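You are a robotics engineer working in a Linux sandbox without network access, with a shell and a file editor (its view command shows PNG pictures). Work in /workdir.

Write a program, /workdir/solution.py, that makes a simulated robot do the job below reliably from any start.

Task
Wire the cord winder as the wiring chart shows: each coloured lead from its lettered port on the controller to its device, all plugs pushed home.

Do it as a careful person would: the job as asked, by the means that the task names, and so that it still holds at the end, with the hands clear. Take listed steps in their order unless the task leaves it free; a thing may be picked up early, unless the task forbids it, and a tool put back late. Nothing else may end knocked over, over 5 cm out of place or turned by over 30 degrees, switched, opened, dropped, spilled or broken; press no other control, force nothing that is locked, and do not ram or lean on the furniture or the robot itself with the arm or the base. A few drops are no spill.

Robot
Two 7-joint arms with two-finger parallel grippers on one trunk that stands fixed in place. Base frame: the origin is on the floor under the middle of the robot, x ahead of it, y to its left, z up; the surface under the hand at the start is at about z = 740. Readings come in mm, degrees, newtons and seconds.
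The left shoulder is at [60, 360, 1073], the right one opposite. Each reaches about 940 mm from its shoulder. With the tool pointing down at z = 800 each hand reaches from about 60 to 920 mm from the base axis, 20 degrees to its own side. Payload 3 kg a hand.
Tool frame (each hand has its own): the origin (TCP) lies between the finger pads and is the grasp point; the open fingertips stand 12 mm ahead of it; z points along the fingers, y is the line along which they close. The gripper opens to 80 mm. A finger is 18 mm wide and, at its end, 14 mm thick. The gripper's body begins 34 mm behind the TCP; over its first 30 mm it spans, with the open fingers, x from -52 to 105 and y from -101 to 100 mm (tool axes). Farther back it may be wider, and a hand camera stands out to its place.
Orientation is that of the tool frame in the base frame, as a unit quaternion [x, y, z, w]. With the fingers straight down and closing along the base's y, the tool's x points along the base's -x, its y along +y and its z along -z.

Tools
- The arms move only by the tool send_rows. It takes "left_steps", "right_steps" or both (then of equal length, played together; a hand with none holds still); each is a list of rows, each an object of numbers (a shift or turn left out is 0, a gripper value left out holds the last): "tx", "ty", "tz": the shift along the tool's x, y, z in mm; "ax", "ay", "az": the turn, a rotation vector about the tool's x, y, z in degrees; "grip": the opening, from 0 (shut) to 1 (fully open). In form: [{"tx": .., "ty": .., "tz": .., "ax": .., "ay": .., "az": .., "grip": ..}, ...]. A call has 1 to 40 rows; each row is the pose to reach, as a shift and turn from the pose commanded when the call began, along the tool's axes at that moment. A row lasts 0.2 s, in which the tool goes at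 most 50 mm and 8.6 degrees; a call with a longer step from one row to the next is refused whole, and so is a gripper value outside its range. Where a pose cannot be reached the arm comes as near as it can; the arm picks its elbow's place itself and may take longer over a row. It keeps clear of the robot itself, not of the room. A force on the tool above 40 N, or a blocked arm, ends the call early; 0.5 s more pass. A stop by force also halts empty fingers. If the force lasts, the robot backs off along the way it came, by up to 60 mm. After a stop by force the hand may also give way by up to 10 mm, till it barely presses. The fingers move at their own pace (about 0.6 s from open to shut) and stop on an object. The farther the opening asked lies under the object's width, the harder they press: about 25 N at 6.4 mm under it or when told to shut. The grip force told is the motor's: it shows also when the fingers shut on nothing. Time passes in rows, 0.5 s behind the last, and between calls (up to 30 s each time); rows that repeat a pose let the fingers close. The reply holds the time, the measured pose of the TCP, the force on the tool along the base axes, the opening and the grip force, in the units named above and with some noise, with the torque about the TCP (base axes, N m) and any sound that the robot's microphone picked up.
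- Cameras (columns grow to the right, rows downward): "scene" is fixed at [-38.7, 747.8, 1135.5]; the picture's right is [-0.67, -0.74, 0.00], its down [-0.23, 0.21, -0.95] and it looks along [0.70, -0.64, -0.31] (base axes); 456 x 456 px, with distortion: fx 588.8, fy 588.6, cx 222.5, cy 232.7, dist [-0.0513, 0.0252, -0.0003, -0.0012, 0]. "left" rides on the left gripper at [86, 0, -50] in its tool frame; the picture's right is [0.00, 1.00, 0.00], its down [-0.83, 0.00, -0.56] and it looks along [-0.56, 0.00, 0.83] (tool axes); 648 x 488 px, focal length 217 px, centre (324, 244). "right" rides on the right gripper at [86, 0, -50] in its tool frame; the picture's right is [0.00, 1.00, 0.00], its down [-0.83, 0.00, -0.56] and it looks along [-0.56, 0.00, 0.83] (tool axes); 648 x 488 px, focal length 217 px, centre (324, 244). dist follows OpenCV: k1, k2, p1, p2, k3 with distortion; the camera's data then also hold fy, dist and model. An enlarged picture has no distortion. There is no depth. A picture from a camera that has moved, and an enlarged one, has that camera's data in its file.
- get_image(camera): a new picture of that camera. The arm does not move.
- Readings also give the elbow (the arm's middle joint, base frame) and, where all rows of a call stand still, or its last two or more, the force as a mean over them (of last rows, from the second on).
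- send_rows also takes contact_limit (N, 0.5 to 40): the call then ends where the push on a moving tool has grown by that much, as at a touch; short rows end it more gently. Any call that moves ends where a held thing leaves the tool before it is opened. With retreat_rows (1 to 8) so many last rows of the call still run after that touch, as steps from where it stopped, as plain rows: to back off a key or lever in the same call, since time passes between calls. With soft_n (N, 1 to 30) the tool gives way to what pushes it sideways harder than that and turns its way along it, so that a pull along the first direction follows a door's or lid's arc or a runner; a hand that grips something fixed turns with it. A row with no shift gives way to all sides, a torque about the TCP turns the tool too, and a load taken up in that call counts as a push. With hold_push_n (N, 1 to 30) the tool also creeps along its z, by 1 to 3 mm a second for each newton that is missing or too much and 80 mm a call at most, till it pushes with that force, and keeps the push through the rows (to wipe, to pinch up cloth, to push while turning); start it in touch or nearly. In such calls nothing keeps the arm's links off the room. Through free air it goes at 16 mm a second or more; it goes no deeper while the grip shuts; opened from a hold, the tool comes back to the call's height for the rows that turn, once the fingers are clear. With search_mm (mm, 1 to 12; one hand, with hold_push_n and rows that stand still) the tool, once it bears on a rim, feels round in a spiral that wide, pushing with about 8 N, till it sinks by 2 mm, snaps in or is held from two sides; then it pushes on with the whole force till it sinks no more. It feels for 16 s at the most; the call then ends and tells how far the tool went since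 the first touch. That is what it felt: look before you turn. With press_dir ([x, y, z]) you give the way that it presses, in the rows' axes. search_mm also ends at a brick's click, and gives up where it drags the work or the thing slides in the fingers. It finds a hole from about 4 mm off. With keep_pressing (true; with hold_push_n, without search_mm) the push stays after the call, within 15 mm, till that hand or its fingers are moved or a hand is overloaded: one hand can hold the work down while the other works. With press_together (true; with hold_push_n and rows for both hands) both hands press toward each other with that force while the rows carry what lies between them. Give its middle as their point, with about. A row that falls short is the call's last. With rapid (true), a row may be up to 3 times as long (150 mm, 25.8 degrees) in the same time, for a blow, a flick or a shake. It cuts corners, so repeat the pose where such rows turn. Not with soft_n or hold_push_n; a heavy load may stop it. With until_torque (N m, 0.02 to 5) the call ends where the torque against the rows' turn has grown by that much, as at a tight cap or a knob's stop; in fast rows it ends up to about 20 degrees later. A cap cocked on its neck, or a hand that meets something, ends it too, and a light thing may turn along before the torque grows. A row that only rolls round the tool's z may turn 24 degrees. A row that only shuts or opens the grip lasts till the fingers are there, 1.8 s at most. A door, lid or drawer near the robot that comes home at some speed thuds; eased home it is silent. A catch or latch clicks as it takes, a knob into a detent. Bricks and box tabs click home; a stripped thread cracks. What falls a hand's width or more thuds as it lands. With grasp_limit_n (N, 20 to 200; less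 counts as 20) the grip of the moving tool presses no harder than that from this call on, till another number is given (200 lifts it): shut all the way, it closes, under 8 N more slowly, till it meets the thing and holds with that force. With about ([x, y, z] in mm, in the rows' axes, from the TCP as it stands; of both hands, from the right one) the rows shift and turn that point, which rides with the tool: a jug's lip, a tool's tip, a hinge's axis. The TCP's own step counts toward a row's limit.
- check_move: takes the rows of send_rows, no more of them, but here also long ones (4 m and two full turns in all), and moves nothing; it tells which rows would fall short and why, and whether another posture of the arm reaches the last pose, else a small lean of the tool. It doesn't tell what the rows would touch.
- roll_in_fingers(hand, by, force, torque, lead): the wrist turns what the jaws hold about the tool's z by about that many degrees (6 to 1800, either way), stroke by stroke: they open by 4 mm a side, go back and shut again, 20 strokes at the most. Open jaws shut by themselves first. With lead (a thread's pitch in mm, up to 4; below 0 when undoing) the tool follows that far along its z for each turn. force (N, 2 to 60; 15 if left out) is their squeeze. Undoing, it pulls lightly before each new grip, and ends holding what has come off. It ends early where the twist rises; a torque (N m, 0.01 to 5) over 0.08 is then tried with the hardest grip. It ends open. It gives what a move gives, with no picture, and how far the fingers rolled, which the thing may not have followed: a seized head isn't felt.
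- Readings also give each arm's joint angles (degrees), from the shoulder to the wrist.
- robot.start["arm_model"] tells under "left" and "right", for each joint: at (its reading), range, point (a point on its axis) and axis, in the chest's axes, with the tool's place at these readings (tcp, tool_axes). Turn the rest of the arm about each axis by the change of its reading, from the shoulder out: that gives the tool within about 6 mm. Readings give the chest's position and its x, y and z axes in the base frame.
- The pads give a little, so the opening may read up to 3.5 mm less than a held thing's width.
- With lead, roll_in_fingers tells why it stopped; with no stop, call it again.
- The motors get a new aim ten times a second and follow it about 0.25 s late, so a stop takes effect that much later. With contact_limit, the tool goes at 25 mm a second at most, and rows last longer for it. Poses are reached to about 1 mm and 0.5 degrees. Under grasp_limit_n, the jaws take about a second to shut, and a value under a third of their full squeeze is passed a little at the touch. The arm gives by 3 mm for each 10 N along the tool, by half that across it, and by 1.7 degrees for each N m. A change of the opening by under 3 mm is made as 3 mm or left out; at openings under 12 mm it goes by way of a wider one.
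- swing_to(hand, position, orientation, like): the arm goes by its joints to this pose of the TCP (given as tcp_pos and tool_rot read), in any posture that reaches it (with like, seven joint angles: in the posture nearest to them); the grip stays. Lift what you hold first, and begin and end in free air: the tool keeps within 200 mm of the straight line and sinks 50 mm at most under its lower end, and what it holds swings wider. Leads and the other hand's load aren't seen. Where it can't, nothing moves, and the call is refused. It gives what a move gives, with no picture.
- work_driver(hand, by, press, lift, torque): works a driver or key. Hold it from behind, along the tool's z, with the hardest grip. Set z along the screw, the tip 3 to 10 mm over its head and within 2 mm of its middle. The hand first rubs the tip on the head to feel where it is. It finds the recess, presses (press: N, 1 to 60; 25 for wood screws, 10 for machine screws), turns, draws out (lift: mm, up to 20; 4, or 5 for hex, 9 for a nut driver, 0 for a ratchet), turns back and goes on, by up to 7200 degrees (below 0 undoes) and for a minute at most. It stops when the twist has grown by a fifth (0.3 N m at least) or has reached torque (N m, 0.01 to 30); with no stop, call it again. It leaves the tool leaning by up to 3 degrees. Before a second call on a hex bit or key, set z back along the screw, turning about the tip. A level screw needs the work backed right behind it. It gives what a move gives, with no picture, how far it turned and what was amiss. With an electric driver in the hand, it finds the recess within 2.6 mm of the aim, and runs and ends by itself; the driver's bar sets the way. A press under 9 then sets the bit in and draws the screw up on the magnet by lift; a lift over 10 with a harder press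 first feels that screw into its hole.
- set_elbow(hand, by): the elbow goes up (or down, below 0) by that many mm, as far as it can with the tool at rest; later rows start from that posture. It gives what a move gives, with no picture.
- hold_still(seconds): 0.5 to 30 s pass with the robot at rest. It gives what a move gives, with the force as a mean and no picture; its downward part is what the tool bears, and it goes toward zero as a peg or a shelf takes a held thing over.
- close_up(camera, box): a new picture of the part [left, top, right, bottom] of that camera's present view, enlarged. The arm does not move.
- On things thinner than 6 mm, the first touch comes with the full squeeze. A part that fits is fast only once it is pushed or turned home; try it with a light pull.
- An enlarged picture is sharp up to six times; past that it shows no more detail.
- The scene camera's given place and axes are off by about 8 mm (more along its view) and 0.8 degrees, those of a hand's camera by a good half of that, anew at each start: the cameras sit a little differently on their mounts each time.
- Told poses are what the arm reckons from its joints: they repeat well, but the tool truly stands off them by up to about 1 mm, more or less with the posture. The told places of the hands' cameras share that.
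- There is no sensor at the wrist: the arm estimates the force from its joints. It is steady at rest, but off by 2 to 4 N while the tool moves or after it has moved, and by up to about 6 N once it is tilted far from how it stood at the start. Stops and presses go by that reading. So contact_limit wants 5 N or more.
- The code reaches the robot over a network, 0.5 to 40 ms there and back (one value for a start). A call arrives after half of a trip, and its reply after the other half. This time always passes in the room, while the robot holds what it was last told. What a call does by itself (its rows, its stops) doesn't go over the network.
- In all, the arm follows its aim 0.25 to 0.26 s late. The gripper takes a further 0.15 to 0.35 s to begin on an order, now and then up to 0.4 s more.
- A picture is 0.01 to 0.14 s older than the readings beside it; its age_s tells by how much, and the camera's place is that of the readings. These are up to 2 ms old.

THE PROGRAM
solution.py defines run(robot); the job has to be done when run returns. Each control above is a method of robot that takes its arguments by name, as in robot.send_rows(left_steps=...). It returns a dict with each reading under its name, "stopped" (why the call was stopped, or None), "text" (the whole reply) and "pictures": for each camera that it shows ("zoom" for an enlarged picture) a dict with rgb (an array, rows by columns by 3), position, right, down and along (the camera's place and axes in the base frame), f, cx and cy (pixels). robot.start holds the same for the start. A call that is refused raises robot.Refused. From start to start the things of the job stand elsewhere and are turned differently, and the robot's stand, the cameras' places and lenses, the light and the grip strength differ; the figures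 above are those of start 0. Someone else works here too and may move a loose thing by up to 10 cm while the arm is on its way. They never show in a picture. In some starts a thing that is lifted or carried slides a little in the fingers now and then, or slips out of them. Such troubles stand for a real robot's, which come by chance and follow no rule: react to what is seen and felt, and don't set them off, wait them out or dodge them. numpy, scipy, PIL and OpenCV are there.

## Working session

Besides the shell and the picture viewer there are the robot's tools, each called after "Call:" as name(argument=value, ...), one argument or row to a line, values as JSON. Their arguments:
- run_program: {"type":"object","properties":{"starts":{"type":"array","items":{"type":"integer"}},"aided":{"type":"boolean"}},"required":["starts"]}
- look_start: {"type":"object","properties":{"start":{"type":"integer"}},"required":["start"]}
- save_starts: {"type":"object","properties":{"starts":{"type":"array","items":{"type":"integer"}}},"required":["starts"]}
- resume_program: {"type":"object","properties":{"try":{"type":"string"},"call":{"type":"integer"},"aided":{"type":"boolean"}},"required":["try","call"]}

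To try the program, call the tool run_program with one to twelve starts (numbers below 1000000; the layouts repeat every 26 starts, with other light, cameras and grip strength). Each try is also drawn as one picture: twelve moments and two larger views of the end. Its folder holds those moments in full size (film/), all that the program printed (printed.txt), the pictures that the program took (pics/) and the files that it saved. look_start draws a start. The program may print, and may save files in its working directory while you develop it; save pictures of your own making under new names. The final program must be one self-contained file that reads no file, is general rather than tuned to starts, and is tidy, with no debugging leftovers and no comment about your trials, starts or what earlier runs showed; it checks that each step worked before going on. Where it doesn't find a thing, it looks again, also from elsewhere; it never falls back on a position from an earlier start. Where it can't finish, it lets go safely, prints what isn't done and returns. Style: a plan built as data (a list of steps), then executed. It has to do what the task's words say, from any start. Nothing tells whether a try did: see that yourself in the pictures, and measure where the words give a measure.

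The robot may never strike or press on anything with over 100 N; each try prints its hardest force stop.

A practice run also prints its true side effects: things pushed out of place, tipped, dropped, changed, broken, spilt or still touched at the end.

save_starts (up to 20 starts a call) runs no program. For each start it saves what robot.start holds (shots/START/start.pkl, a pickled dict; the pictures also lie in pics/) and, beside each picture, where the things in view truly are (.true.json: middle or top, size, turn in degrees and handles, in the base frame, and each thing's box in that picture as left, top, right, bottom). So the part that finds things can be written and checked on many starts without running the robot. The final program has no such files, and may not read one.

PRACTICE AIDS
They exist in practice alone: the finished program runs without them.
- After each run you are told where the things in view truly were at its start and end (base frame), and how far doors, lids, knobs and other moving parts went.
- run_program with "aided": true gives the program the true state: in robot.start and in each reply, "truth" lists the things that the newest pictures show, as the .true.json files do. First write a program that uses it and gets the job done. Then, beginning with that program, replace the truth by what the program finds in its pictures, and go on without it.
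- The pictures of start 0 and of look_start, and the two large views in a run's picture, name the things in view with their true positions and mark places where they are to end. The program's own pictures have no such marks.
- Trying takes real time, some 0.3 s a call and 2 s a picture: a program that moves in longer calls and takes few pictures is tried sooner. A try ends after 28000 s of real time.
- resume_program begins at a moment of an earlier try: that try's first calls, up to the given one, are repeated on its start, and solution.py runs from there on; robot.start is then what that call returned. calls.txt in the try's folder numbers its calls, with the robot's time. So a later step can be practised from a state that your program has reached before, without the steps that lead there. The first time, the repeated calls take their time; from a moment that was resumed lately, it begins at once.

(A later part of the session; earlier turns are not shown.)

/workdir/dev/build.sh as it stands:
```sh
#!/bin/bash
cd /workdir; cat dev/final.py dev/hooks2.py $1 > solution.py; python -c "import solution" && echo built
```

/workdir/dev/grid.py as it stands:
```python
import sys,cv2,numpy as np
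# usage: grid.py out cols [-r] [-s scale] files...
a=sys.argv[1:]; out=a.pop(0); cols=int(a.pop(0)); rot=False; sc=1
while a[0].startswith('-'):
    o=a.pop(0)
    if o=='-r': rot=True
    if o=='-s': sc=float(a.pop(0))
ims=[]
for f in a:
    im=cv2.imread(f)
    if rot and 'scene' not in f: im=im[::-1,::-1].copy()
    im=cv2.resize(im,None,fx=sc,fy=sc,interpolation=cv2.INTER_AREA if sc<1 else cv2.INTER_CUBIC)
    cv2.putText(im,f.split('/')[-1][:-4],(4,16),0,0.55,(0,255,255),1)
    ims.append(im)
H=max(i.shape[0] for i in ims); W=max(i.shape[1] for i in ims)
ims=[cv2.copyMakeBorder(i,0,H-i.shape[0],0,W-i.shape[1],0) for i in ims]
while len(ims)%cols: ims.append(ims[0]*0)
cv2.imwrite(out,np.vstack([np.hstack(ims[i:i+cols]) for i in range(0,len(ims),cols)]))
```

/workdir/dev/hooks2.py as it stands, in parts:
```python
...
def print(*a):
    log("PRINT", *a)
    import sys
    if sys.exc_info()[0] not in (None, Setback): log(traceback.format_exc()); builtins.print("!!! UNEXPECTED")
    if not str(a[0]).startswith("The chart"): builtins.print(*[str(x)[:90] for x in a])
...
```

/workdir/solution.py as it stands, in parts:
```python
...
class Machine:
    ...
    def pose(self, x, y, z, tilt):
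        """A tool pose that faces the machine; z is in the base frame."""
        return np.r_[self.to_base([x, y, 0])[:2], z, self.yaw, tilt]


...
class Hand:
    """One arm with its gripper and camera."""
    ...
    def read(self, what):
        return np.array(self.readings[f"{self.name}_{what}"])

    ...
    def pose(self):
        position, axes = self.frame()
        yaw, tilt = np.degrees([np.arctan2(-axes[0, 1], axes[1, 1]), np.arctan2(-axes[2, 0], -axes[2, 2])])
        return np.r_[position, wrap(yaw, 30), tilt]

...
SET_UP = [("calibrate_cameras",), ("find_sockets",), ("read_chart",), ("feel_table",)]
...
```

Call:
run_program(
  starts=[1000,1001,1002,1003,1004,1005,1006,1007,1008,1009,1010,1011],
  aided=false,
)

```text
start 1000: the program ran to its end; ended at 620 s after 424 calls; force stops 0; side effects: none; picture: runs/052_start1000/film.png
truly, at the start (base frame, mm): red lead middle [745.0, -104.0, 743.0]; red plug middle [756.0, 173.0, 747.0], turned -2.0 degrees; red plug middle [734.0, -382.0, 747.0], turned 177.0 degrees; blue lead middle [661.0, -111.0, 743.0]; blue plug middle [649.0, 176.0, 747.0], turned 4.0 degrees; blue plug middle [672.0, -399.0, 747.0], turned 5.0 degrees; yellow lead middle [697.0, -14.0, 743.0]; yellow plug middle [717.0, 263.0, 747.0], turned 174.0 degrees; yellow plug middle [707.0, -290.0, 747.0], turned 10.0 degrees; white lead middle [584.0, 53.0, 743.0]; white plug middle [589.0, 340.0, 747.0], turned 0.0 degrees; white plug middle [578.0, -235.0, 747.0], turned 174.0 degrees
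truly, at the end (base frame, mm): red lead middle [682.0, -180.0, 764.0]; red plug middle [772.0, -83.0, 780.0], turned 89.0 degrees; red plug middle [772.0, -380.0, 780.0], turned -89.0 degrees; blue lead middle [683.0, -120.0, 756.0]; blue plug middle [782.0, -37.0, 780.0], turned 94.0 degrees; blue plug middle [782.0, -245.0, 780.0], turned 90.0 degrees; yellow lead middle [689.0, 54.0, 760.0]; yellow plug middle [772.0, 240.0, 780.0], turned -90.0 degrees; yellow plug middle [772.0, 9.0, 780.0], turned -89.0 degrees; white lead middle [637.0, -5.0, 756.0]; white plug middle [782.0, 120.0, 780.0], turned -88.0 degrees; white plug middle [782.0, -129.0, 780.0], turned -111.0 degrees; red bobbin middle [677.0, -679.0, 766.0], turned -90.0 degrees; red bobbin middle [757.0, -679.0, 766.0], turned -90.0 degrees; white bobbin middle [757.0, -747.0, 766.0], turned -90.0 degrees
The chart shows the red lead from C to the motor.
The chart shows the yellow lead from A to the lamp.
The chart shows the blue lead from B to the counter.
The chart shows the white lead from D to the sensor.
All eight plugs are home.

start 1001: the program ran to its end; ended at 631 s after 434 calls; force stops 0; side effects: none; picture: runs/052_start1001/film.png
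truly, at the start (base frame, mm): red lead middle [748.0, 0.0, 743.0]; red plug middle [759.0, 277.0, 747.0], turned -2.0 degrees; red plug middle [737.0, -278.0, 747.0], turned 177.0 degrees; blue lead middle [668.0, -75.0, 743.0]; blue plug middle [572.0, 190.0, 747.0], turned 35.0 degrees; blue plug middle [714.0, -359.0, 747.0], turned -172.0 degrees; yellow lead middle [681.0, 46.0, 744.0]; yellow plug middle [702.0, 323.0, 747.0], turned -4.0 degrees; yellow plug middle [661.0, -229.0, 747.0], turned 180.0 degrees; white lead middle [622.0, 79.0, 743.0]; white plug middle [644.0, 366.0, 747.0], turned -3.0 degrees; white plug middle [599.0, -208.0, 747.0], turned 3.0 degrees
truly, at the end (base frame, mm): red lead middle [683.0, -134.0, 763.0]; red plug middle [772.0, -33.0, 780.0], turned 91.0 degrees; red plug middle [772.0, -330.0, 780.0], turned -86.0 degrees; blue lead middle [685.0, -84.0, 757.0]; blue plug middle [782.0, 13.0, 780.0], turned -91.0 degrees; blue plug middle [782.0, -195.0, 780.0], turned 90.0 degrees; yellow lead middle [694.0, 102.0, 759.0]; yellow plug middle [772.0, 290.0, 780.0], turned -91.0 degrees; yellow plug middle [772.0, 59.0, 780.0], turned -92.0 degrees; white lead middle [637.0, 44.0, 757.0]; white plug middle [782.0, 170.0, 780.0], turned -88.0 degrees; white plug middle [782.0, -79.0, 780.0], turned -99.0 degrees; red bobbin middle [677.0, -629.0, 766.0], turned -90.0 degrees; red bobbin middle [757.0, -629.0, 766.0], turned -90.0 degrees
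The chart shows the red lead from C to the motor.
The chart shows the yellow lead from A to the lamp.
The chart shows the blue lead from B to the counter.
The chart shows the white lead from D to the sensor.
All eight plugs are home.

start 1002: the program ran to its end; ended at 557 s after 384 calls; force stops 0; side effects: none; picture: runs/052_start1002/film.png
truly, at the start (base frame, mm): red lead middle [752.0, -141.0, 743.0]; red plug middle [748.0, 137.0, 747.0], turned 1.0 degrees; red plug middle [756.0, -419.0, 747.0], turned -180.0 degrees; blue lead middle [645.0, -142.0, 744.0]; blue plug middle [618.0, 143.0, 747.0], turned -1.0 degrees; blue plug middle [660.0, -428.0, 747.0], turned -177.0 degrees; yellow lead middle [646.0, -123.0, 743.0]; yellow plug middle [684.0, 153.0, 747.0], turned 170.0 degrees; yellow plug middle [610.0, -398.0, 747.0], turned -7.0 degrees; white lead middle [627.0, 54.0, 743.0]; white plug middle [675.0, 338.0, 747.0], turned -9.0 degrees; white plug middle [579.0, -230.0, 747.0], turned -5.0 degrees
truly, at the end (base frame, mm): red lead middle [675.0, -182.0, 757.0]; red plug middle [772.0, -83.0, 780.0], turned 88.0 degrees; red plug middle [772.0, -380.0, 780.0], turned -93.0 degrees; blue lead middle [637.0, -132.0, 758.0]; blue plug middle [782.0, -37.0, 780.0], turned -90.0 degrees; blue plug middle [782.0, -245.0, 780.0], turned -90.0 degrees; yellow lead middle [660.0, 71.0, 763.0]; yellow plug middle [772.0, 240.0, 780.0], turned 90.0 degrees; yellow plug middle [772.0, 9.0, 780.0], turned 90.0 degrees; white lead middle [645.0, 23.0, 761.0]; white plug middle [782.0, 120.0, 780.0], turned -89.0 degrees; white plug middle [782.0, -129.0, 780.0], turned -102.0 degrees; red bobbin middle [677.0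, -679.0, 766.0], turned -90.0 degrees; red bobbin middle [757.0, -679.0, 766.0], turned -90.0 degrees; wiring chart middle [1027.0, -94.0, 873.0], turned -81.0 degrees; white bobbin middle [757.0, -747.0, 766.0], turned -90.0 degrees
The chart shows the red lead from C to the motor.
The chart shows the yellow lead from A to the lamp.
The chart shows the blue lead from B to the counter.
The chart shows the white lead from D to the sensor.
All eight plugs are home.

start 1003: the program ran to its end; ended at 685 s after 485 calls; force stops 0; side effects: none; picture: runs/052_start1003/film.png
truly, at the start (base frame, mm): red lead middle [727.0, 101.0, 743.0]; red plug middle [708.0, 377.0, 747.0], turned 10.0 degrees; red plug middle [726.0, -177.0, 747.0], turned 179.0 degrees; blue lead middle [689.0, -82.0, 743.0]; blue plug middle [643.0, 199.0, 747.0], turned 17.0 degrees; blue plug middle [744.0, -363.0, 747.0], turned 12.0 degrees; yellow lead middle [705.0, 225.0, 744.0]; yellow plug middle [757.0, 496.0, 747.0], turned 172.0 degrees; yellow plug middle [595.0, -24.0, 747.0], turned -38.0 degrees; white lead middle [675.0, 110.0, 744.0]; white plug middle [658.0, 397.0, 747.0], turned 1.0 degrees; white plug middle [673.0, -176.0, 747.0], turned -177.0 degrees
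truly, at the end (base frame, mm): red lead middle [728.0, -30.0, 759.0]; red plug middle [772.0, 67.0, 780.0], turned -91.0 degrees; red plug middle [772.0, -230.0, 780.0], turned 90.0 degrees; blue lead middle [686.0, -57.0, 757.0]; blue plug middle [782.0, 113.0, 780.0], turned -96.0 degrees; blue plug middle [782.0, -95.0, 780.0], turned -90.0 degrees; yellow lead middle [718.0, 218.0, 759.0]; yellow plug middle [772.0, 390.0, 780.0], turned 90.0 degrees; yellow plug middle [772.0, 159.0, 780.0], turned -92.0 degrees; white lead middle [676.0, 114.0, 759.0]; white plug middle [782.0, 270.0, 780.0], turned -90.0 degrees; white plug middle [782.0, 21.0, 780.0], turned -90.0 degrees; red bobbin middle [677.0, -529.0, 766.0], turned -90.0 degrees; red bobbin middle [757.0, -529.0, 766.0], turned -90.0 degrees; wiring chart middle [1024.0, 21.0, 873.0], turned -105.0 degrees
The chart shows the red lead from C to the motor.
The chart shows the yellow lead from A to the lamp.
The chart shows the blue lead from B to the counter.
The chart shows the white lead from D to the sensor.
All eight plugs are home.

start 1004: the program ran to its end; ended at 712 s after 504 calls; force stops 0; side effects: none; picture: runs/052_start1004/film.png
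truly, at the start (base frame, mm): red lead middle [623.0, -84.0, 743.0]; red plug middle [632.0, 191.0, 747.0], turned 0.0 degrees; red plug middle [659.0, -357.0, 747.0], turned -163.0 degrees; blue lead middle [581.0, -169.0, 744.0]; blue plug middle [566.0, 111.0, 747.0], turned -166.0 degrees; blue plug middle [598.0, -454.0, 747.0], turned 6.0 degrees; yellow lead middle [553.0, 8.0, 744.0]; yellow plug middle [546.0, 282.0, 747.0], turned 180.0 degrees; yellow plug middle [565.0, -263.0, 747.0], turned 12.0 degrees; white lead middle [496.0, -28.0, 743.0]; white plug middle [490.0, 259.0, 747.0], turned 2.0 degrees; white plug middle [501.0, -316.0, 747.0], turned 176.0 degrees
truly, at the end (base frame, mm): red lead middle [587.0, -129.0, 761.0]; red plug middle [672.0, -33.0, 780.0], turned -94.0 degrees; red plug middle [672.0, -330.0, 780.0], turned -89.0 degrees; blue lead middle [559.0, -136.0, 759.0]; blue plug middle [682.0, 13.0, 780.0], turned 90.0 degrees; blue plug middle [682.0, -195.0, 780.0], turned 109.0 degrees; yellow lead middle [586.0, 109.0, 764.0]; yellow plug middle [672.0, 290.0, 780.0], turned 90.0 degrees; yellow plug middle [672.0, 59.0, 780.0], turned 91.0 degrees; white lead middle [548.0, 23.0, 758.0]; white plug middle [682.0, 170.0, 780.0], turned -90.0 degrees; white plug middle [682.0, -79.0, 780.0], turned -91.0 degrees; red bobbin middle [577.0, -629.0, 766.0], turned -90.0 degrees; red bobbin middle [657.0, -629.0, 766.0], turned -90.0 degrees; gold bobbin middle [577.0, -697.0, 766.0], turned -90.0 degrees
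The chart shows the red lead from C to the motor.
The chart shows the yellow lead from A to the lamp.
The chart shows the blue lead from B to the counter.
The chart shows the white lead from D to the sensor.
feel_table - the right arm falls short
feel_table - the right arm falls short
feel_table - the right arm falls short
feel_table - the right arm falls short
All eight plugs are home.

start 1005: the program ran to its end; ended at 649 s after 452 calls; force stops 0; side effects: none; picture: runs/052_start1005/film.png
truly, at the start (base frame, mm): red lead middle [730.0, -57.0, 743.0]; red plug middle [722.0, 220.0, 747.0], turned 2.0 degrees; red plug middle [736.0, -335.0, 747.0], turned -179.0 degrees; blue lead middle [673.0, -150.0, 744.0]; blue plug middle [655.0, 135.0, 747.0], turned -170.0 degrees; blue plug middle [680.0, -436.0, 747.0], turned 0.0 degrees; yellow lead middle [691.0, 59.0, 743.0]; yellow plug middle [683.0, 337.0, 747.0], turned 8.0 degrees; yellow plug middle [701.0, -219.0, 747.0], turned 4.0 degrees; white lead middle [666.0, -59.0, 744.0]; white plug middle [668.0, 228.0, 747.0], turned 2.0 degrees; white plug middle [660.0, -346.0, 747.0], turned 180.0 degrees
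truly, at the end (base frame, mm): red lead middle [679.0, -192.0, 769.0]; red plug middle [772.0, -83.0, 780.0], turned 91.0 degrees; red plug middle [772.0, -380.0, 780.0], turned -89.0 degrees; blue lead middle [667.0, -142.0, 760.0]; blue plug middle [782.0, -37.0, 780.0], turned -91.0 degrees; blue plug middle [782.0, -245.0, 780.0], turned 90.0 degrees; yellow lead middle [714.0, 55.0, 763.0]; yellow plug middle [772.0, 240.0, 780.0], turned 90.0 degrees; yellow plug middle [772.0, 9.0, 780.0], turned 92.0 degrees; white lead middle [657.0, -32.0, 758.0]; white plug middle [782.0, 120.0, 780.0], turned -90.0 degrees; white plug middle [782.0, -129.0, 780.0], turned -91.0 degrees; red bobbin middle [677.0, -679.0, 766.0], turned -90.0 degrees; red bobbin middle [757.0, -679.0, 766.0], turned -90.0 degrees; wiring chart middle [1034.0, -160.0, 873.0], turned -73.0 degrees
The chart shows the red lead from C to the motor.
The chart shows the yellow lead from A to the lamp.
The chart shows the blue lead from B to the counter.
The chart shows the white lead from D to the sensor.
All eight plugs are home.

start 1006: the program ran to its end; ended at 977 s after 650 calls; force stops 0; side effects: none; picture: runs/052_start1006/film.png
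truly, at the start (base frame, mm): red lead middle [748.0, 15.0, 744.0]; red plug middle [731.0, 292.0, 747.0], turned 3.0 degrees; red plug middle [753.0, -262.0, 747.0], turned -177.0 degrees; blue lead middle [685.0, -120.0, 744.0]; blue plug middle [651.0, 165.0, 747.0], turned -179.0 degrees; blue plug middle [713.0, -406.0, 747.0], turned 2.0 degrees; yellow lead middle [692.0, 57.0, 744.0]; yellow plug middle [665.0, 332.0, 747.0], turned -177.0 degrees; yellow plug middle [762.0, -209.0, 747.0], turned 22.0 degrees; white lead middle [710.0, -104.0, 743.0]; white plug middle [760.0, 178.0, 747.0], turned -8.0 degrees; white plug middle [646.0, -382.0, 747.0], turned 171.0 degrees
truly, at the end (base frame, mm): red lead middle [679.0, -127.0, 759.0]; red plug middle [772.0, -33.0, 780.0], turned 87.0 degrees; red plug middle [772.0, -330.0, 780.0], turned -91.0 degrees; blue lead middle [688.0, -100.0, 763.0]; blue plug middle [782.0, 13.0, 780.0], turned -103.0 degrees; blue plug middle [782.0, -195.0, 780.0], turned 90.0 degrees; yellow lead middle [649.0, 141.0, 756.0]; yellow plug middle [772.0, 290.0, 780.0], turned 90.0 degrees; yellow plug middle [772.0, 59.0, 780.0], turned 90.0 degrees; white lead middle [683.0, -15.0, 756.0]; white plug middle [782.0, 170.0, 780.0], turned -86.0 degrees; white plug middle [782.0, -79.0, 780.0], turned -90.0 degrees; red bobbin middle [677.0, -629.0, 766.0], turned -90.0 degrees; red bobbin middle [757.0, -629.0, 766.0], turned -90.0 degrees; wiring chart middle [1045.0, 32.0, 873.0], turned -74.0 degrees
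The chart shows the red lead from C to the motor.
The chart shows the yellow lead from A to the lamp.
The chart shows the blue lead from B to the counter.
The chart shows the white lead from D to the sensor.
connect A - there is no room for the fingers at the yellow plug
connect A - there is no room for the fingers at the yellow plug
connect A - there is no room for the fingers at the yellow plug
connect counter - the blue plug sits badly in the fingers
connect counter - the blue plug sits badly in the fingers
connect counter - no plug is home in counter
connect counter - the blue plug sits badly in the fingers
All eight plugs are home.

start 1007: the program ran to its end; ended at 717 s after 525 calls; force stops 0; side effects: none; picture: runs/052_start1007/film.png
truly, at the start (base frame, mm): red lead middle [685.0, -49.0, 743.0]; red plug middle [680.0, 228.0, 748.0], turned -2.0 degrees; red plug middle [688.0, -327.0, 747.0], turned -180.0 degrees; blue lead middle [616.0, -141.0, 743.0]; blue plug middle [615.0, 147.0, 747.0], turned 1.0 degrees; blue plug middle [616.0, -429.0, 747.0], turned 4.0 degrees; yellow lead middle [677.0, 66.0, 743.0]; yellow plug middle [723.0, 340.0, 747.0], turned -10.0 degrees; yellow plug middle [673.0, -208.0, 747.0], turned -167.0 degrees; white lead middle [545.0, -20.0, 743.0]; white plug middle [551.0, 268.0, 747.0], turned 0.0 degrees; white plug middle [539.0, -308.0, 747.0], turned 174.0 degrees
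truly, at the end (base frame, mm): red lead middle [635.0, -184.0, 769.0]; red plug middle [722.0, -83.0, 780.0], turned -92.0 degrees; red plug middle [722.0, -380.0, 780.0], turned 89.0 degrees; blue lead middle [615.0, -129.0, 754.0]; blue plug middle [732.0, -37.0, 780.0], turned 91.0 degrees; blue plug middle [732.0, -245.0, 780.0], turned 90.0 degrees; yellow lead middle [633.0, 63.0, 759.0]; yellow plug middle [722.0, 240.0, 780.0], turned -90.0 degrees; yellow plug middle [721.0, 9.0, 780.0], turned -92.0 degrees; white lead middle [589.0, -13.0, 757.0]; white plug middle [732.0, 120.0, 780.0], turned -89.0 degrees; white plug middle [732.0, -129.0, 780.0], turned -96.0 degrees; red bobbin middle [627.0, -679.0, 766.0], turned -90.0 degrees; red bobbin middle [707.0, -679.0, 766.0], turned -90.0 degrees; gold bobbin middle [627.0, -747.0, 766.0], turned -90.0 degrees
The chart shows the red lead from C to the motor.
The chart shows the yellow lead from A to the lamp.
The chart shows the blue lead from B to the counter.
The chart shows the white lead from D to the sensor.
All eight plugs are home.

start 1008: the program ran to its end; ended at 637 s after 434 calls; force stops 0; side effects: none; picture: runs/052_start1008/film.png
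truly, at the start (base frame, mm): red lead middle [719.0, -58.0, 744.0]; red plug middle [617.0, 182.0, 747.0], turned 54.0 degrees; red plug middle [743.0, -332.0, 747.0], turned -178.0 degrees; blue lead middle [612.0, -79.0, 743.0]; blue plug middle [572.0, 206.0, 747.0], turned 3.0 degrees; blue plug middle [648.0, -365.0, 747.0], turned -173.0 degrees; yellow lead middle [708.0, 57.0, 743.0]; yellow plug middle [715.0, 334.0, 747.0], turned 179.0 degrees; yellow plug middle [703.0, -221.0, 747.0], turned -1.0 degrees; white lead middle [586.0, 34.0, 743.0]; white plug middle [584.0, 322.0, 747.0], turned 4.0 degrees; white plug middle [588.0, -254.0, 747.0], turned 10.0 degrees
truly, at the end (base frame, mm): red lead middle [669.0, -139.0, 761.0]; red plug middle [772.0, -33.0, 780.0], turned -91.0 degrees; red plug middle [772.0, -330.0, 780.0], turned -89.0 degrees; blue lead middle [635.0, -87.0, 757.0]; blue plug middle [782.0, 13.0, 780.0], turned -88.0 degrees; blue plug middle [782.0, -195.0, 780.0], turned -91.0 degrees; yellow lead middle [670.0, 114.0, 760.0]; yellow plug middle [772.0, 290.0, 780.0], turned -90.0 degrees; yellow plug middle [772.0, 59.0, 780.0], turned 95.0 degrees; white lead middle [641.0, 34.0, 757.0]; white plug middle [782.0, 170.0, 780.0], turned -89.0 degrees; white plug middle [782.0, -79.0, 780.0], turned -97.0 degrees; red bobbin middle [677.0, -629.0, 766.0], turned -90.0 degrees; red bobbin middle [757.0, -629.0, 766.0], turned -90.0 degrees; wiring chart middle [1039.0, -132.0, 873.0], turned -101.0 degrees
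The chart shows the red lead from C to the motor.
The chart shows the yellow lead from A to the lamp.
The chart shows the blue lead from B to the counter.
The chart shows the white lead from D to the sensor.
All eight plugs are home.

start 1009: the program ran to its end; ended at 993 s after 778 calls; force stops 0; side effects: none; picture: runs/052_start1009/film.png
truly, at the start (base frame, mm): red lead middle [654.0, 64.0, 744.0]; red plug middle [656.0, 341.0, 747.0], turned -6.0 degrees; red plug middle [631.0, -211.0, 748.0], turned 171.0 degrees; blue lead middle [646.0, -33.0, 744.0]; blue plug middle [641.0, 249.0, 747.0], turned 3.0 degrees; blue plug middle [641.0, -318.0, 747.0], turned -180.0 degrees; yellow lead middle [581.0, 105.0, 743.0]; yellow plug middle [584.0, 383.0, 747.0], turned 179.0 degrees; yellow plug middle [580.0, -173.0, 747.0], turned 0.0 degrees; white lead middle [489.0, 67.0, 743.0]; white plug middle [486.0, 355.0, 747.0], turned 2.0 degrees; white plug middle [491.0, -221.0, 747.0], turned 175.0 degrees
truly, at the end (base frame, mm): red lead middle [614.0, -72.0, 762.0]; red plug middle [672.0, 17.0, 780.0], turned -89.0 degrees; red plug middle [672.0, -280.0, 780.0], turned 90.0 degrees; blue lead middle [575.0, -34.0, 764.0]; blue plug middle [682.0, 63.0, 780.0], turned -91.0 degrees; blue plug middle [682.0, -145.0, 780.0], turned 90.0 degrees; yellow lead middle [590.0, 153.0, 760.0]; yellow plug middle [672.0, 340.0, 780.0], turned -90.0 degrees; yellow plug middle [672.0, 109.0, 780.0], turned 95.0 degrees; white lead middle [541.0, 85.0, 757.0]; white plug middle [682.0, 220.0, 780.0], turned -90.0 degrees; white plug middle [682.0, -29.0, 780.0], turned 108.0 degrees; red bobbin middle [577.0, -579.0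, 766.0], turned -90.0 degrees; red bobbin middle [657.0, -579.0, 766.0], turned -90.0 degrees; gold bobbin middle [577.0, -647.0, 766.0], turned -90.0 degrees
The chart shows the red lead from C to the motor.
The chart shows the yellow lead from A to the lamp.
The chart shows the blue lead from B to the counter.
The chart shows the white lead from D to the sensor.
connect B - no plug is home in B
connect B - no plug is home in B
connect B - no plug is home in B
connect B - no plug is home in B
connect B - no plug is home in B
All eight plugs are home.

start 1010: the program ran to its end; ended at 587 s after 399 calls; force stops 0; side effects: none; picture: runs/052_start1010/film.png
truly, at the start (base frame, mm): red lead middle [684.0, -30.0, 743.0]; red plug middle [678.0, 248.0, 747.0], turned 2.0 degrees; red plug middle [689.0, -307.0, 747.0], turned -179.0 degrees; blue lead middle [645.0, 51.0, 743.0]; blue plug middle [698.0, 332.0, 747.0], turned -5.0 degrees; blue plug middle [589.0, -230.0, 747.0], turned -12.0 degrees; yellow lead middle [644.0, 33.0, 744.0]; yellow plug middle [646.0, 309.0, 747.0], turned -1.0 degrees; yellow plug middle [650.0, -243.0, 747.0], turned 179.0 degrees; white lead middle [547.0, 31.0, 743.0]; white plug middle [542.0, 319.0, 747.0], turned 2.0 degrees; white plug middle [551.0, -257.0, 747.0], turned 176.0 degrees
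truly, at the end (base frame, mm): red lead middle [625.0, -81.0, 760.0]; red plug middle [722.0, 17.0, 780.0], turned -90.0 degrees; red plug middle [722.0, -280.0, 780.0], turned -90.0 degrees; blue lead middle [605.0, 6.0, 758.0]; blue plug middle [732.0, 63.0, 780.0], turned 71.0 degrees; blue plug middle [732.0, -145.0, 780.0], turned -90.0 degrees; yellow lead middle [604.0, 184.0, 763.0]; yellow plug middle [722.0, 340.0, 780.0], turned 90.0 degrees; yellow plug middle [722.0, 109.0, 780.0], turned 92.0 degrees; white lead middle [594.0, 82.0, 758.0]; white plug middle [732.0, 220.0, 780.0], turned -88.0 degrees; white plug middle [732.0, -29.0, 780.0], turned 97.0 degrees; red bobbin middle [627.0, -579.0, 766.0], turned -90.0 degrees; red bobbin middle [707.0, -579.0, 766.0], turned -90.0 degrees; wiring chart middle [1027.0, -75.0, 873.0], turned -83.0 degrees; gold bobbin middle [627.0, -647.0, 766.0], turned -90.0 degrees
The chart shows the red lead from C to the motor.
The chart shows the yellow lead from A to the lamp.
The chart shows the blue lead from B to the counter.
The chart shows the white lead from D to the sensor.
All eight plugs are home.

start 1011: the program ran to its end; ended at 685 s after 477 calls; force stops 0; side effects: none; picture: runs/052_start1011/film.png
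truly, at the start (base frame, mm): red lead middle [665.0, -66.0, 744.0]; red plug middle [675.0, 206.0, 747.0], turned 0.0 degrees; red plug middle [675.0, -339.0, 747.0], turned 172.0 degrees; blue lead middle [602.0, -18.0, 743.0]; blue plug middle [604.0, 270.0, 747.0], turned 2.0 degrees; blue plug middle [599.0, -306.0, 747.0], turned 1.0 degrees; yellow lead middle [686.0, 16.0, 743.0]; yellow plug middle [698.0, 289.0, 747.0], turned -3.0 degrees; yellow plug middle [653.0, -253.0, 747.0], turned 177.0 degrees; white lead middle [547.0, 62.0, 743.0]; white plug middle [563.0, 349.0, 747.0], turned -2.0 degrees; white plug middle [529.0, -225.0, 747.0], turned 171.0 degrees
truly, at the end (base frame, mm): red lead middle [609.0, -171.0, 754.0]; red plug middle [721.0, -32.0, 780.0], turned -90.0 degrees; red plug middle [722.0, -330.0, 780.0], turned -93.0 degrees; blue lead middle [632.0, -48.0, 756.0]; blue plug middle [732.0, 13.0, 780.0], turned -93.0 degrees; blue plug middle [732.0, -195.0, 780.0], turned 90.0 degrees; yellow lead middle [641.0, 103.0, 760.0]; yellow plug middle [722.0, 290.0, 780.0], turned -90.0 degrees; yellow plug middle [722.0, 59.0, 780.0], turned -92.0 degrees; white lead middle [588.0, 44.0, 757.0]; white plug middle [732.0, 170.0, 780.0], turned -88.0 degrees; white plug middle [732.0, -79.0, 780.0], turned -105.0 degrees; red bobbin middle [627.0, -629.0, 766.0], turned -90.0 degrees; red bobbin middle [707.0, -629.0, 766.0], turned -90.0 degrees; gold bobbin middle [627.0, -697.0, 766.0], turned -90.0 degrees
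The chart shows the red lead from C to the motor.
The chart shows the yellow lead from A to the lamp.
The chart shows the blue lead from B to the counter.
The chart shows the white lead from D to the sensor.
All eight plugs are home.
```

View /workdir/runs/052_start1004/film.png

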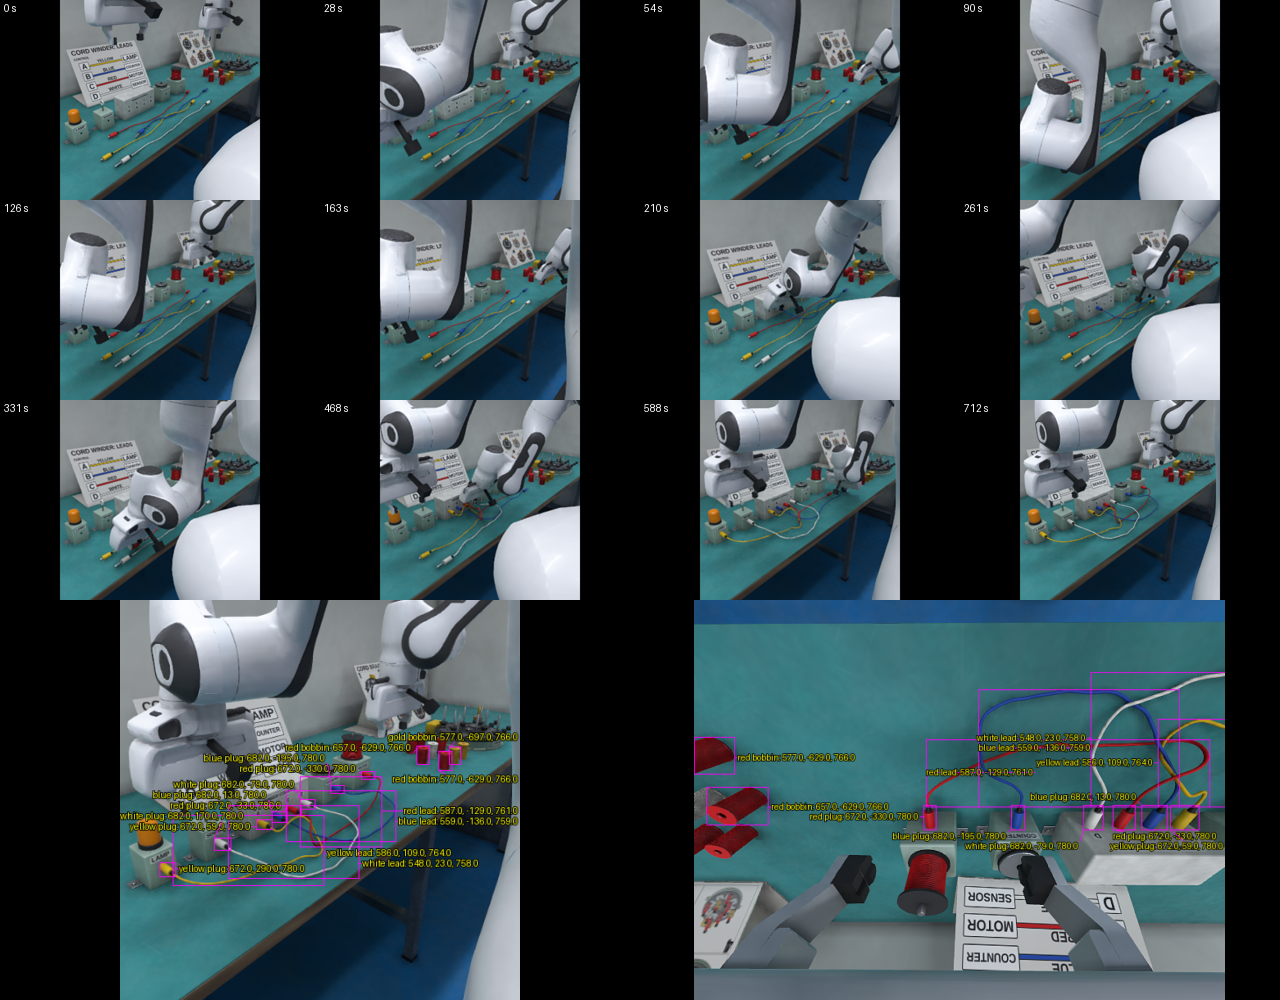

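```bash
cd /workdir; sed -n 14,130p runs/052_start1004/calls.txt | awk '{printf "%s:%s:%s  ", $1, $2, $4} END {print ""}'; ls runs/052_start1004/pics | grep png | head -50 | tr '\n' ' '
```

```text
14:14.2:get_image  15:15.8:send_rows  16:15.8:get_image  17:19.8:send_rows  18:20.7:send_rows  19:20.8:close_up  20:28.0:send_rows  21:29.9:send_rows  22:30.0:get_image  23:30.0:get_image  24:31.6:check_move  25:33.8:send_rows  26:35.4:send_rows  27:37.1:send_rows  28:43.1:send_rows  29:43.1:get_image  30:43.2:check_move  31:46.4:send_rows  32:47.3:send_rows  33:48.8:send_rows  34:49.6:send_rows  35:50.3:send_rows  36:54.5:send_rows  37:54.5:get_image  38:56.2:send_rows  39:57.2:send_rows  40:58.9:send_rows  41:59.0:get_image  42:59.0:get_image  43:60.5:check_move  44:62.6:send_rows  45:63.6:send_rows  46:65.1:send_rows  47:66.9:send_rows  48:73.2:send_rows  49:73.3:get_image  50:73.4:check_move  51:75.5:send_rows  52:76.9:send_rows  53:77.6:send_rows  54:78.3:send_rows  55:82.5:send_rows  56:82.5:get_image  57:84.3:send_rows  58:85.9:send_rows  59:85.9:get_image  60:86.0:get_image  61:87.2:check_move  62:89.6:send_rows  63:91.1:send_rows  64:92.7:send_rows  65:98.7:send_rows  66:98.7:get_image  67:98.8:check_move  68:100.8:send_rows  69:102.1:send_rows  70:103.0:send_rows  71:103.8:send_rows  72:107.9:send_rows  73:108.0:get_image  74:109.7:send_rows  75:111.6:send_rows  76:111.7:get_image  77:111.7:get_image  78:113.1:check_move  79:115.5:send_rows  80:116.5:send_rows  81:118.0:send_rows  82:119.8:send_rows  83:125.8:send_rows  84:125.8:get_image  85:125.9:check_move  86:127.9:send_rows  87:129.2:send_rows  88:130.0:send_rows  89:130.7:send_rows  90:134.8:send_rows  91:134.9:get_image  92:136.5:send_rows  93:138.4:send_rows  94:138.5:get_image  95:138.5:get_image  96:139.9:check_move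  97:142.1:send_rows  98:143.7:send_rows  99:145.3:send_rows  100:151.7:send_rows  101:151.7:get_image  102:151.8:check_move  103:154.1:send_rows  104:155.4:send_rows  105:156.2:send_rows  106:157.1:send_rows  107:158.5:send_rows  108:162.8:send_rows  109:162.8:get_image  110:165.7:send_rows  111:167.2:send_rows  112:167.3:get_image  113:167.3:get_image  114:168.6:close_up  115:168.7:close_up  116:168.9:check_move  117:170.0:send_rows  118:174.6:send_rows  119:175.9:send_rows  120:176.0:close_up  121:177.6:send_rows  122:179.5:send_rows  123:180.5:send_rows  124:188.6:send_rows  125:193.7:send_rows  126:194.6:send_rows  127:194.7:close_up  128:196.6:send_rows  129:198.1:send_rows  130:198.9:send_rows  
000_left.png 000_right.png 000_scene.png 002_left.png 004_right.png 007_left.png 009_left.png 011_left.png 014_right.png 016_right.png 018_right.png 022_zoom.png 026_left.png 027_right.png 035_left.png 045_right.png 049_left.png 050_right.png 060_left.png 068_right.png 072_left.png 073_right.png 081_left.png 089_right.png 092_left.png 093_right.png 102_left.png 110_right.png 113_left.png 114_right.png 122_left.png 131_right.png 134_left.png 135_right.png 136_zoom.png 137_zoom.png 143_zoom.png 151_zoom.png 214_left.png 217_left.png 218_right.png 219_zoom.png 224_zoom.png 233_zoom.png 251_right.png 256_left.png 257_right.png 258_zoom.png 264_zoom.png 273_left.png 
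```

```bash
cd /workdir; cp solution.py dev/final_v2_12of12.py; cat > dev/e12.py <<'EOF'


PLAN = SET_UP
_move = Hand.move
def _logged_move(self, *waypoints, **k):
    try:
        _move(self, *waypoints, **k)
    except Setback:
        builtins.print("FAILED", self.name, waypoints, self.pose(), self.read("joint angles"), self.readings["text"][:700])
        raise
Hand.move = _logged_move
ATTEMPTS = 2
EOF
dev/build.sh dev/e12.py
```

```text
built
```

Call:
run_program(
  starts=[1004],
  aided=true,
)

```text
start 1004: the program ran to its end; ended at 58 s after 38 calls; force stops 0; side effects: none; picture: runs/053_start1004/film.png
truly, at the start (base frame, mm): red lead middle [623.0, -84.0, 743.0]; red plug middle [632.0, 191.0, 747.0], turned 0.0 degrees; red plug middle [659.0, -357.0, 747.0], turned -163.0 degrees; blue lead middle [581.0, -169.0, 744.0]; blue plug middle [566.0, 111.0, 747.0], turned -166.0 degrees; blue plug middle [598.0, -454.0, 747.0], turned 6.0 degrees; yellow lead middle [553.0, 8.0, 744.0]; yellow plug middle [546.0, 282.0, 747.0], turned 180.0 degrees; yellow plug middle [565.0, -263.0, 747.0], turned 12.0 degrees; white lead middle [496.0, -28.0, 743.0]; white plug middle [490.0, 259.0, 747.0], turned 2.0 degrees; white plug middle [501.0, -316.0, 747.0], turned 176.0 degrees
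truly, at the end (base frame, mm): red lead middle [623.0, -84.0, 743.0]; red plug middle [632.0, 191.0, 747.0], turned 0.0 degrees; red plug middle [659.0, -357.0, 747.0], turned -163.0 degrees; blue lead middle [581.0, -169.0, 744.0]; blue plug middle [566.0, 111.0, 747.0], turned -166.0 degrees; blue plug middle [598.0, -454.0, 747.0], turned 6.0 degrees; yellow lead middle [553.0, 8.0, 744.0]; yellow plug middle [546.0, 282.0, 747.0], turned 180.0 degrees; yellow plug middle [565.0, -263.0, 747.0], turned 12.0 degrees; white lead middle [496.0, -28.0, 743.0]; white plug middle [490.0, 259.0, 747.0], turned 2.0 degrees; white plug middle [501.0, -316.0, 747.0], turned 176.0 degrees; red bobbin middle [577.0, -629.0, 766.0], turned -90.0 degrees; red bobbin middle [657.0, -629.0, 766.0], turned -90.0 degrees; new cork brake disc middle [567.0, 680.0, 745.0], turned -90.0 degrees; gold bobbin middle [577.0, -697.0, 766.0], turned -90.0 degrees
Not done: no plug is home in A, B, C, D, counter, lamp, motor, sensor
```

```bash
cd /workdir; cp dev/final.py solution.py; grep -v "^The chart" runs/052_start1009/printed.txt; python - <<'EOF'
import re
for s in (1009, 1006):
    L = [l.split() for l in open(f"runs/052_start{s}/calls.txt")]
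    print(s, [(l[0], l[1]) for l in L if l[3] == "close_up"][:70])
EOF
ls runs/052_start1009/pics | grep zoom.png | tr '\n' ' '
```

```text
connect B - no plug is home in B
connect B - no plug is home in B
connect B - no plug is home in B
connect B - no plug is home in B
connect B - no plug is home in B
All eight plugs are home.
1009 [('19', '20.8'), ('43', '66.3'), ('48', '73.6'), ('55', '100.9'), ('77', '126.0'), ('83', '130.1'), ('95', '154.2'), ('100', '162.0'), ('107', '188.9'), ('129', '215.5'), ('135', '219.3'), ('147', '240.6'), ('152', '247.3'), ('159', '268.4'), ('350', '467.9'), ('355', '473.7'), ('362', '493.4'), ('485', '606.7'), ('490', '613.3'), ('497', '635.1'), ('530', '667.5'), ('535', '674.0'), ('542', '693.6'), ('575', '724.8'), ('579', '730.5'), ('586', '749.8'), ('606', '771.6'), ('607', '771.7'), ('613', '775.6'), ('625', '799.3'), ('631', '803.2'), ('643', '825.5'), ('647', '830.8'), ('654', '850.4'), ('687', '882.0'), ('693', '885.8'), ('705', '906.8'), ('709', '912.6'), ('716', '932.2'), ('769', '991.1'), ('770', '991.2'), ('771', '991.3'), ('772', '991.4'), ('773', '991.5'), ('774', '991.6'), ('775', '991.8'), ('776', '991.9')]
1006 [('18', '19.7'), ('40', '57.9'), ('46', '62.1'), ('52', '69.8'), ('58', '74.2'), ('64', '82.1'), ('70', '86.5'), ('76', '94.5'), ('92', '124.4'), ('97', '130.1'), ('104', '154.0'), ('127', '181.9'), ('133', '185.7'), ('145', '209.4'), ('150', '215.7'), ('157', '243.9'), ('177', '267.3'), ('178', '267.4'), ('182', '272.8'), ('189', '292.5'), ('211', '316.6'), ('216', '323.3'), ('223', '342.8'), ('253', '372.3'), ('258', '378.9'), ('265', '402.9'), ('296', '433.2'), ('302', '437.6'), ('314', '462.5'), ('318', '467.9'), ('325', '487.0'), ('355', '516.0'), ('356', '516.1'), ('362', '519.9'), ('374', '543.3'), ('380', '547.0'),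 ('392', '569.4'), ('396', '575.2'), ('403', '597.4'), ('407', '607.2'), ('411', '616.9'), ('422', '635.7'), ('426', '638.9'), ('433', '653.7'), ('437', '663.2'), ('441', '672.6'), ('452', '697.0'), ('456', '700.4'), ('463', '719.9'), ('469', '732.2'), ('475', '744.0'), ('514', '780.3'), ('520', '784.6'), ('533', '810.4'), ('537', '814.4'), ('544', '831.1'), ('550', '843.4'), ('557', '856.4'), ('570', '880.6'), ('574', '884.2'), ('581', '899.8'), ('613', '932.0'), ('617', '937.5'), ('624', '956.6'), ('641', '975.1'), ('642', '975.2'), ('643', '975.2'), ('644', '975.3'), ('645', '975.4'), ('646', '975.5')]
022_zoom.png 052_zoom.png 058_zoom.png 068_zoom.png 093_zoom.png 100_zoom.png 115_zoom.png 121_zoom.png 129_zoom.png 153_zoom.png 160_zoom.png 173_zoom.png 179_zoom.png 187_zoom.png 388_zoom.png 393_zoom.png 401_zoom.png 528_zoom.png 533_zoom.png 541_zoom.png 575_zoom.png 580_zoom.png 587_zoom.png 621_zoom.png 625_zoom.png 633_zoom.png 653_zoom.png 654_zoom.png 660_zoom.png 673_zoom.png 679_zoom.png 691_zoom.png 696_zoom.png 703_zoom.png 737_zoom.png 743_zoom.png 755_zoom.png 759_zoom.png 767_zoom.png 821_zoom.png 822_zoom.png 823_zoom.png 824_zoom.png 825_zoom.png 826_zoom.png 827_zoom.png 828_zoom.png 
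```

```bash
cd /workdir; cat > solution.py <<'EOF'
def run(robot):
    print(robot.start["text"][:1500])
EOF
ls runs/052_start1009/pics | grep png | awk -F_ '$1>=170 && $1<=545' | tr '\n' ' '
```

```text
171_left.png 172_right.png 173_zoom.png 179_zoom.png 187_zoom.png 254_left.png 258_left.png 259_right.png 307_left.png 311_left.png 312_right.png 360_left.png 365_left.png 366_right.png 382_left.png 386_left.png 387_right.png 388_zoom.png 393_zoom.png 401_zoom.png 470_right.png 474_left.png 475_right.png 523_left.png 526_left.png 527_right.png 528_zoom.png 533_zoom.png 541_zoom.png 
```

Call:
resume_program(
  try="052_start1004",
  call=34,
)

```text
start 1004: the program ran to its end; ended at 50 s after 0 calls; force stops 0; side effects: none; picture: runs/054_start1004/film.png
truly, at the start (base frame, mm): red lead middle [623.0, -84.0, 743.0]; red plug middle [632.0, 191.0, 747.0], turned 0.0 degrees; red plug middle [659.0, -357.0, 747.0], turned -163.0 degrees; blue lead middle [581.0, -169.0, 744.0]; blue plug middle [566.0, 111.0, 747.0], turned -166.0 degrees; blue plug middle [598.0, -454.0, 747.0], turned 6.0 degrees; yellow lead middle [553.0, 8.0, 744.0]; yellow plug middle [546.0, 282.0, 747.0], turned 180.0 degrees; yellow plug middle [565.0, -263.0, 747.0], turned 12.0 degrees; white lead middle [496.0, -28.0, 743.0]; white plug middle [490.0, 259.0, 747.0], turned 2.0 degrees; white plug middle [501.0, -316.0, 747.0], turned 176.0 degrees
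truly, at the end (base frame, mm): red lead middle [623.0, -84.0, 743.0]; red plug middle [632.0, 191.0, 747.0], turned 0.0 degrees; red plug middle [659.0, -357.0, 747.0], turned -163.0 degrees; blue lead middle [581.0, -169.0, 744.0]; blue plug middle [566.0, 111.0, 747.0], turned -166.0 degrees; blue plug middle [598.0, -454.0, 747.0], turned 6.0 degrees; yellow lead middle [553.0, 8.0, 744.0]; yellow plug middle [546.0, 282.0, 747.0], turned 180.0 degrees; yellow plug middle [565.0, -263.0, 747.0], turned 12.0 degrees; white lead middle [496.0, -28.0, 743.0]; white plug middle [490.0, 259.0, 747.0], turned 2.0 degrees; white plug middle [501.0, -316.0, 747.0], turned 176.0 degrees; red bobbin middle [577.0, -629.0, 766.0], turned -90.0 degrees; red bobbin middle [657.0, -629.0, 766.0], turned -90.0 degrees; new cork brake disc middle [567.0, 680.0, 745.0], turned -90.0 degrees; white bobbin middle [657.0, -697.0, 766.0], turned -90.0 degrees
time: 49.6
left_tcp_pos: [556.0, 349.1, 887.8]
left_tool_rot: [0.003, 0.976, 0.0, 0.216]
left_ft_force: [0.6, 1.1, 0.4]
left_ft_torque: [-0.07, 0.44, 0.01]
left_width: 20.9
left_grip_force: 0.0
left_joint angles: [-2.7, 8.5, -3.0, 150.6, -35.8, -4.8, 30.4]
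left_elbow: [188.0, 370.0, 1372.9]
right_tcp_pos: [474.6, -380.2, 767.7]
right_tool_rot: [0.003, 0.977, 0.003, 0.213]
right_ft_force: [-1.4, 1.5, 2.0]
right_ft_torque: [0.09, -0.12, -0.04]
right_width: 21.3
right_grip_force: 0.0
right_joint angles: [-8.7, 28.6, 4.6, 159.9, -0.3, -32.9, -4.5]
right_elbow: [282.1, -387.0, 1311.0]
right hand out of reach, approached as far as the arm can: row 1 (row 1: joint 6 at its end (1 is at the shoulder); short by 7.0 mm and 1.0 degrees)
right joints allow a turn about the tool's z of: [130.0, -220.0]
chest position: [-0.0, 0.1, 1072.9]
chest axes: [[1.0, 0.0, 0.0], [0.0, 1.0, 0.0], [0.0, 0.0, 1.0]]
```

Call:
resume_program(
  try="052_start1004",
  call=35,
)

```text
start 1004: the program ran to its end; ended at 50 s after 0 calls; force stops 0; side effects: none; picture: runs/055_start1004/film.png
truly, at the start (base frame, mm): red lead middle [623.0, -84.0, 743.0]; red plug middle [632.0, 191.0, 747.0], turned 0.0 degrees; red plug middle [659.0, -357.0, 747.0], turned -163.0 degrees; blue lead middle [581.0, -169.0, 744.0]; blue plug middle [566.0, 111.0, 747.0], turned -166.0 degrees; blue plug middle [598.0, -454.0, 747.0], turned 6.0 degrees; yellow lead middle [553.0, 8.0, 744.0]; yellow plug middle [546.0, 282.0, 747.0], turned 180.0 degrees; yellow plug middle [565.0, -263.0, 747.0], turned 12.0 degrees; white lead middle [496.0, -28.0, 743.0]; white plug middle [490.0, 259.0, 747.0], turned 2.0 degrees; white plug middle [501.0, -316.0, 747.0], turned 176.0 degrees
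truly, at the end (base frame, mm): red lead middle [623.0, -84.0, 743.0]; red plug middle [632.0, 191.0, 747.0], turned 0.0 degrees; red plug middle [659.0, -357.0, 747.0], turned -163.0 degrees; blue lead middle [581.0, -169.0, 744.0]; blue plug middle [566.0, 111.0, 747.0], turned -166.0 degrees; blue plug middle [598.0, -454.0, 747.0], turned 6.0 degrees; yellow lead middle [553.0, 8.0, 744.0]; yellow plug middle [546.0, 282.0, 747.0], turned 180.0 degrees; yellow plug middle [565.0, -263.0, 747.0], turned 12.0 degrees; white lead middle [496.0, -28.0, 743.0]; white plug middle [490.0, 259.0, 747.0], turned 2.0 degrees; white plug middle [501.0, -316.0, 747.0], turned 176.0 degrees; red bobbin middle [577.0, -629.0, 766.0], turned -90.0 degrees; red bobbin middle [657.0, -629.0, 766.0], turned -90.0 degrees; white bobbin middle [657.0, -697.0, 766.0], turned -90.0 degrees; red bobbin middle [737.0, -697.0, 766.0], turned -90.0 degrees
time: 50.3
left_tcp_pos: [556.0, 349.2, 887.8]
left_tool_rot: [0.003, 0.976, 0.0, 0.216]
left_ft_force: [1.3, 1.2, -0.3]
left_ft_torque: [-0.08, 0.45, 0.05]
left_width: 20.9
left_grip_force: 0.0
left_joint angles: [-2.7, 8.5, -3.0, 150.6, -35.8, -4.8, 30.4]
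left_elbow: [188.0, 370.0, 1372.9]
right_tcp_pos: [475.3, -381.1, 765.7]
right_tool_rot: [0.002, 0.978, 0.0, 0.21]
right_ft_force: [-2.4, 1.9, 2.0]
right_ft_torque: [-0.09, -0.15, -0.05]
right_width: 21.3
right_grip_force: 0.0
right_joint angles: [-8.1, 28.8, 4.3, 159.5, 0.3, -32.4, -4.8]
right_elbow: [283.1, -386.0, 1310.0]
right hand out of reach, approached as far as the arm can: row 1 (row 1: joint 6 at its end (1 is at the shoulder); short by 5.0 mm and 1.0 degrees)
right joints allow a turn about the tool's z of: [130.0, -220.0]
chest position: [-0.1, 0.2, 1072.9]
chest axes: [[1.0, 0.0, 0.0001], [0.0, 1.0, -0.0001], [-0.0001, 0.0001, 1.0]]
```

```bash
cd /workdir; cp dev/final.py solution.py
```

```text
(no output)
```

```bash
cd /workdir; python dev/grid.py dev/g.png 4 -r -s 0.75 runs/052_start1009/pics/{179_zoom,187_zoom,254_left,258_left,382_left,393_zoom,401_zoom,470_right}.png
```

```text
(no output)
```

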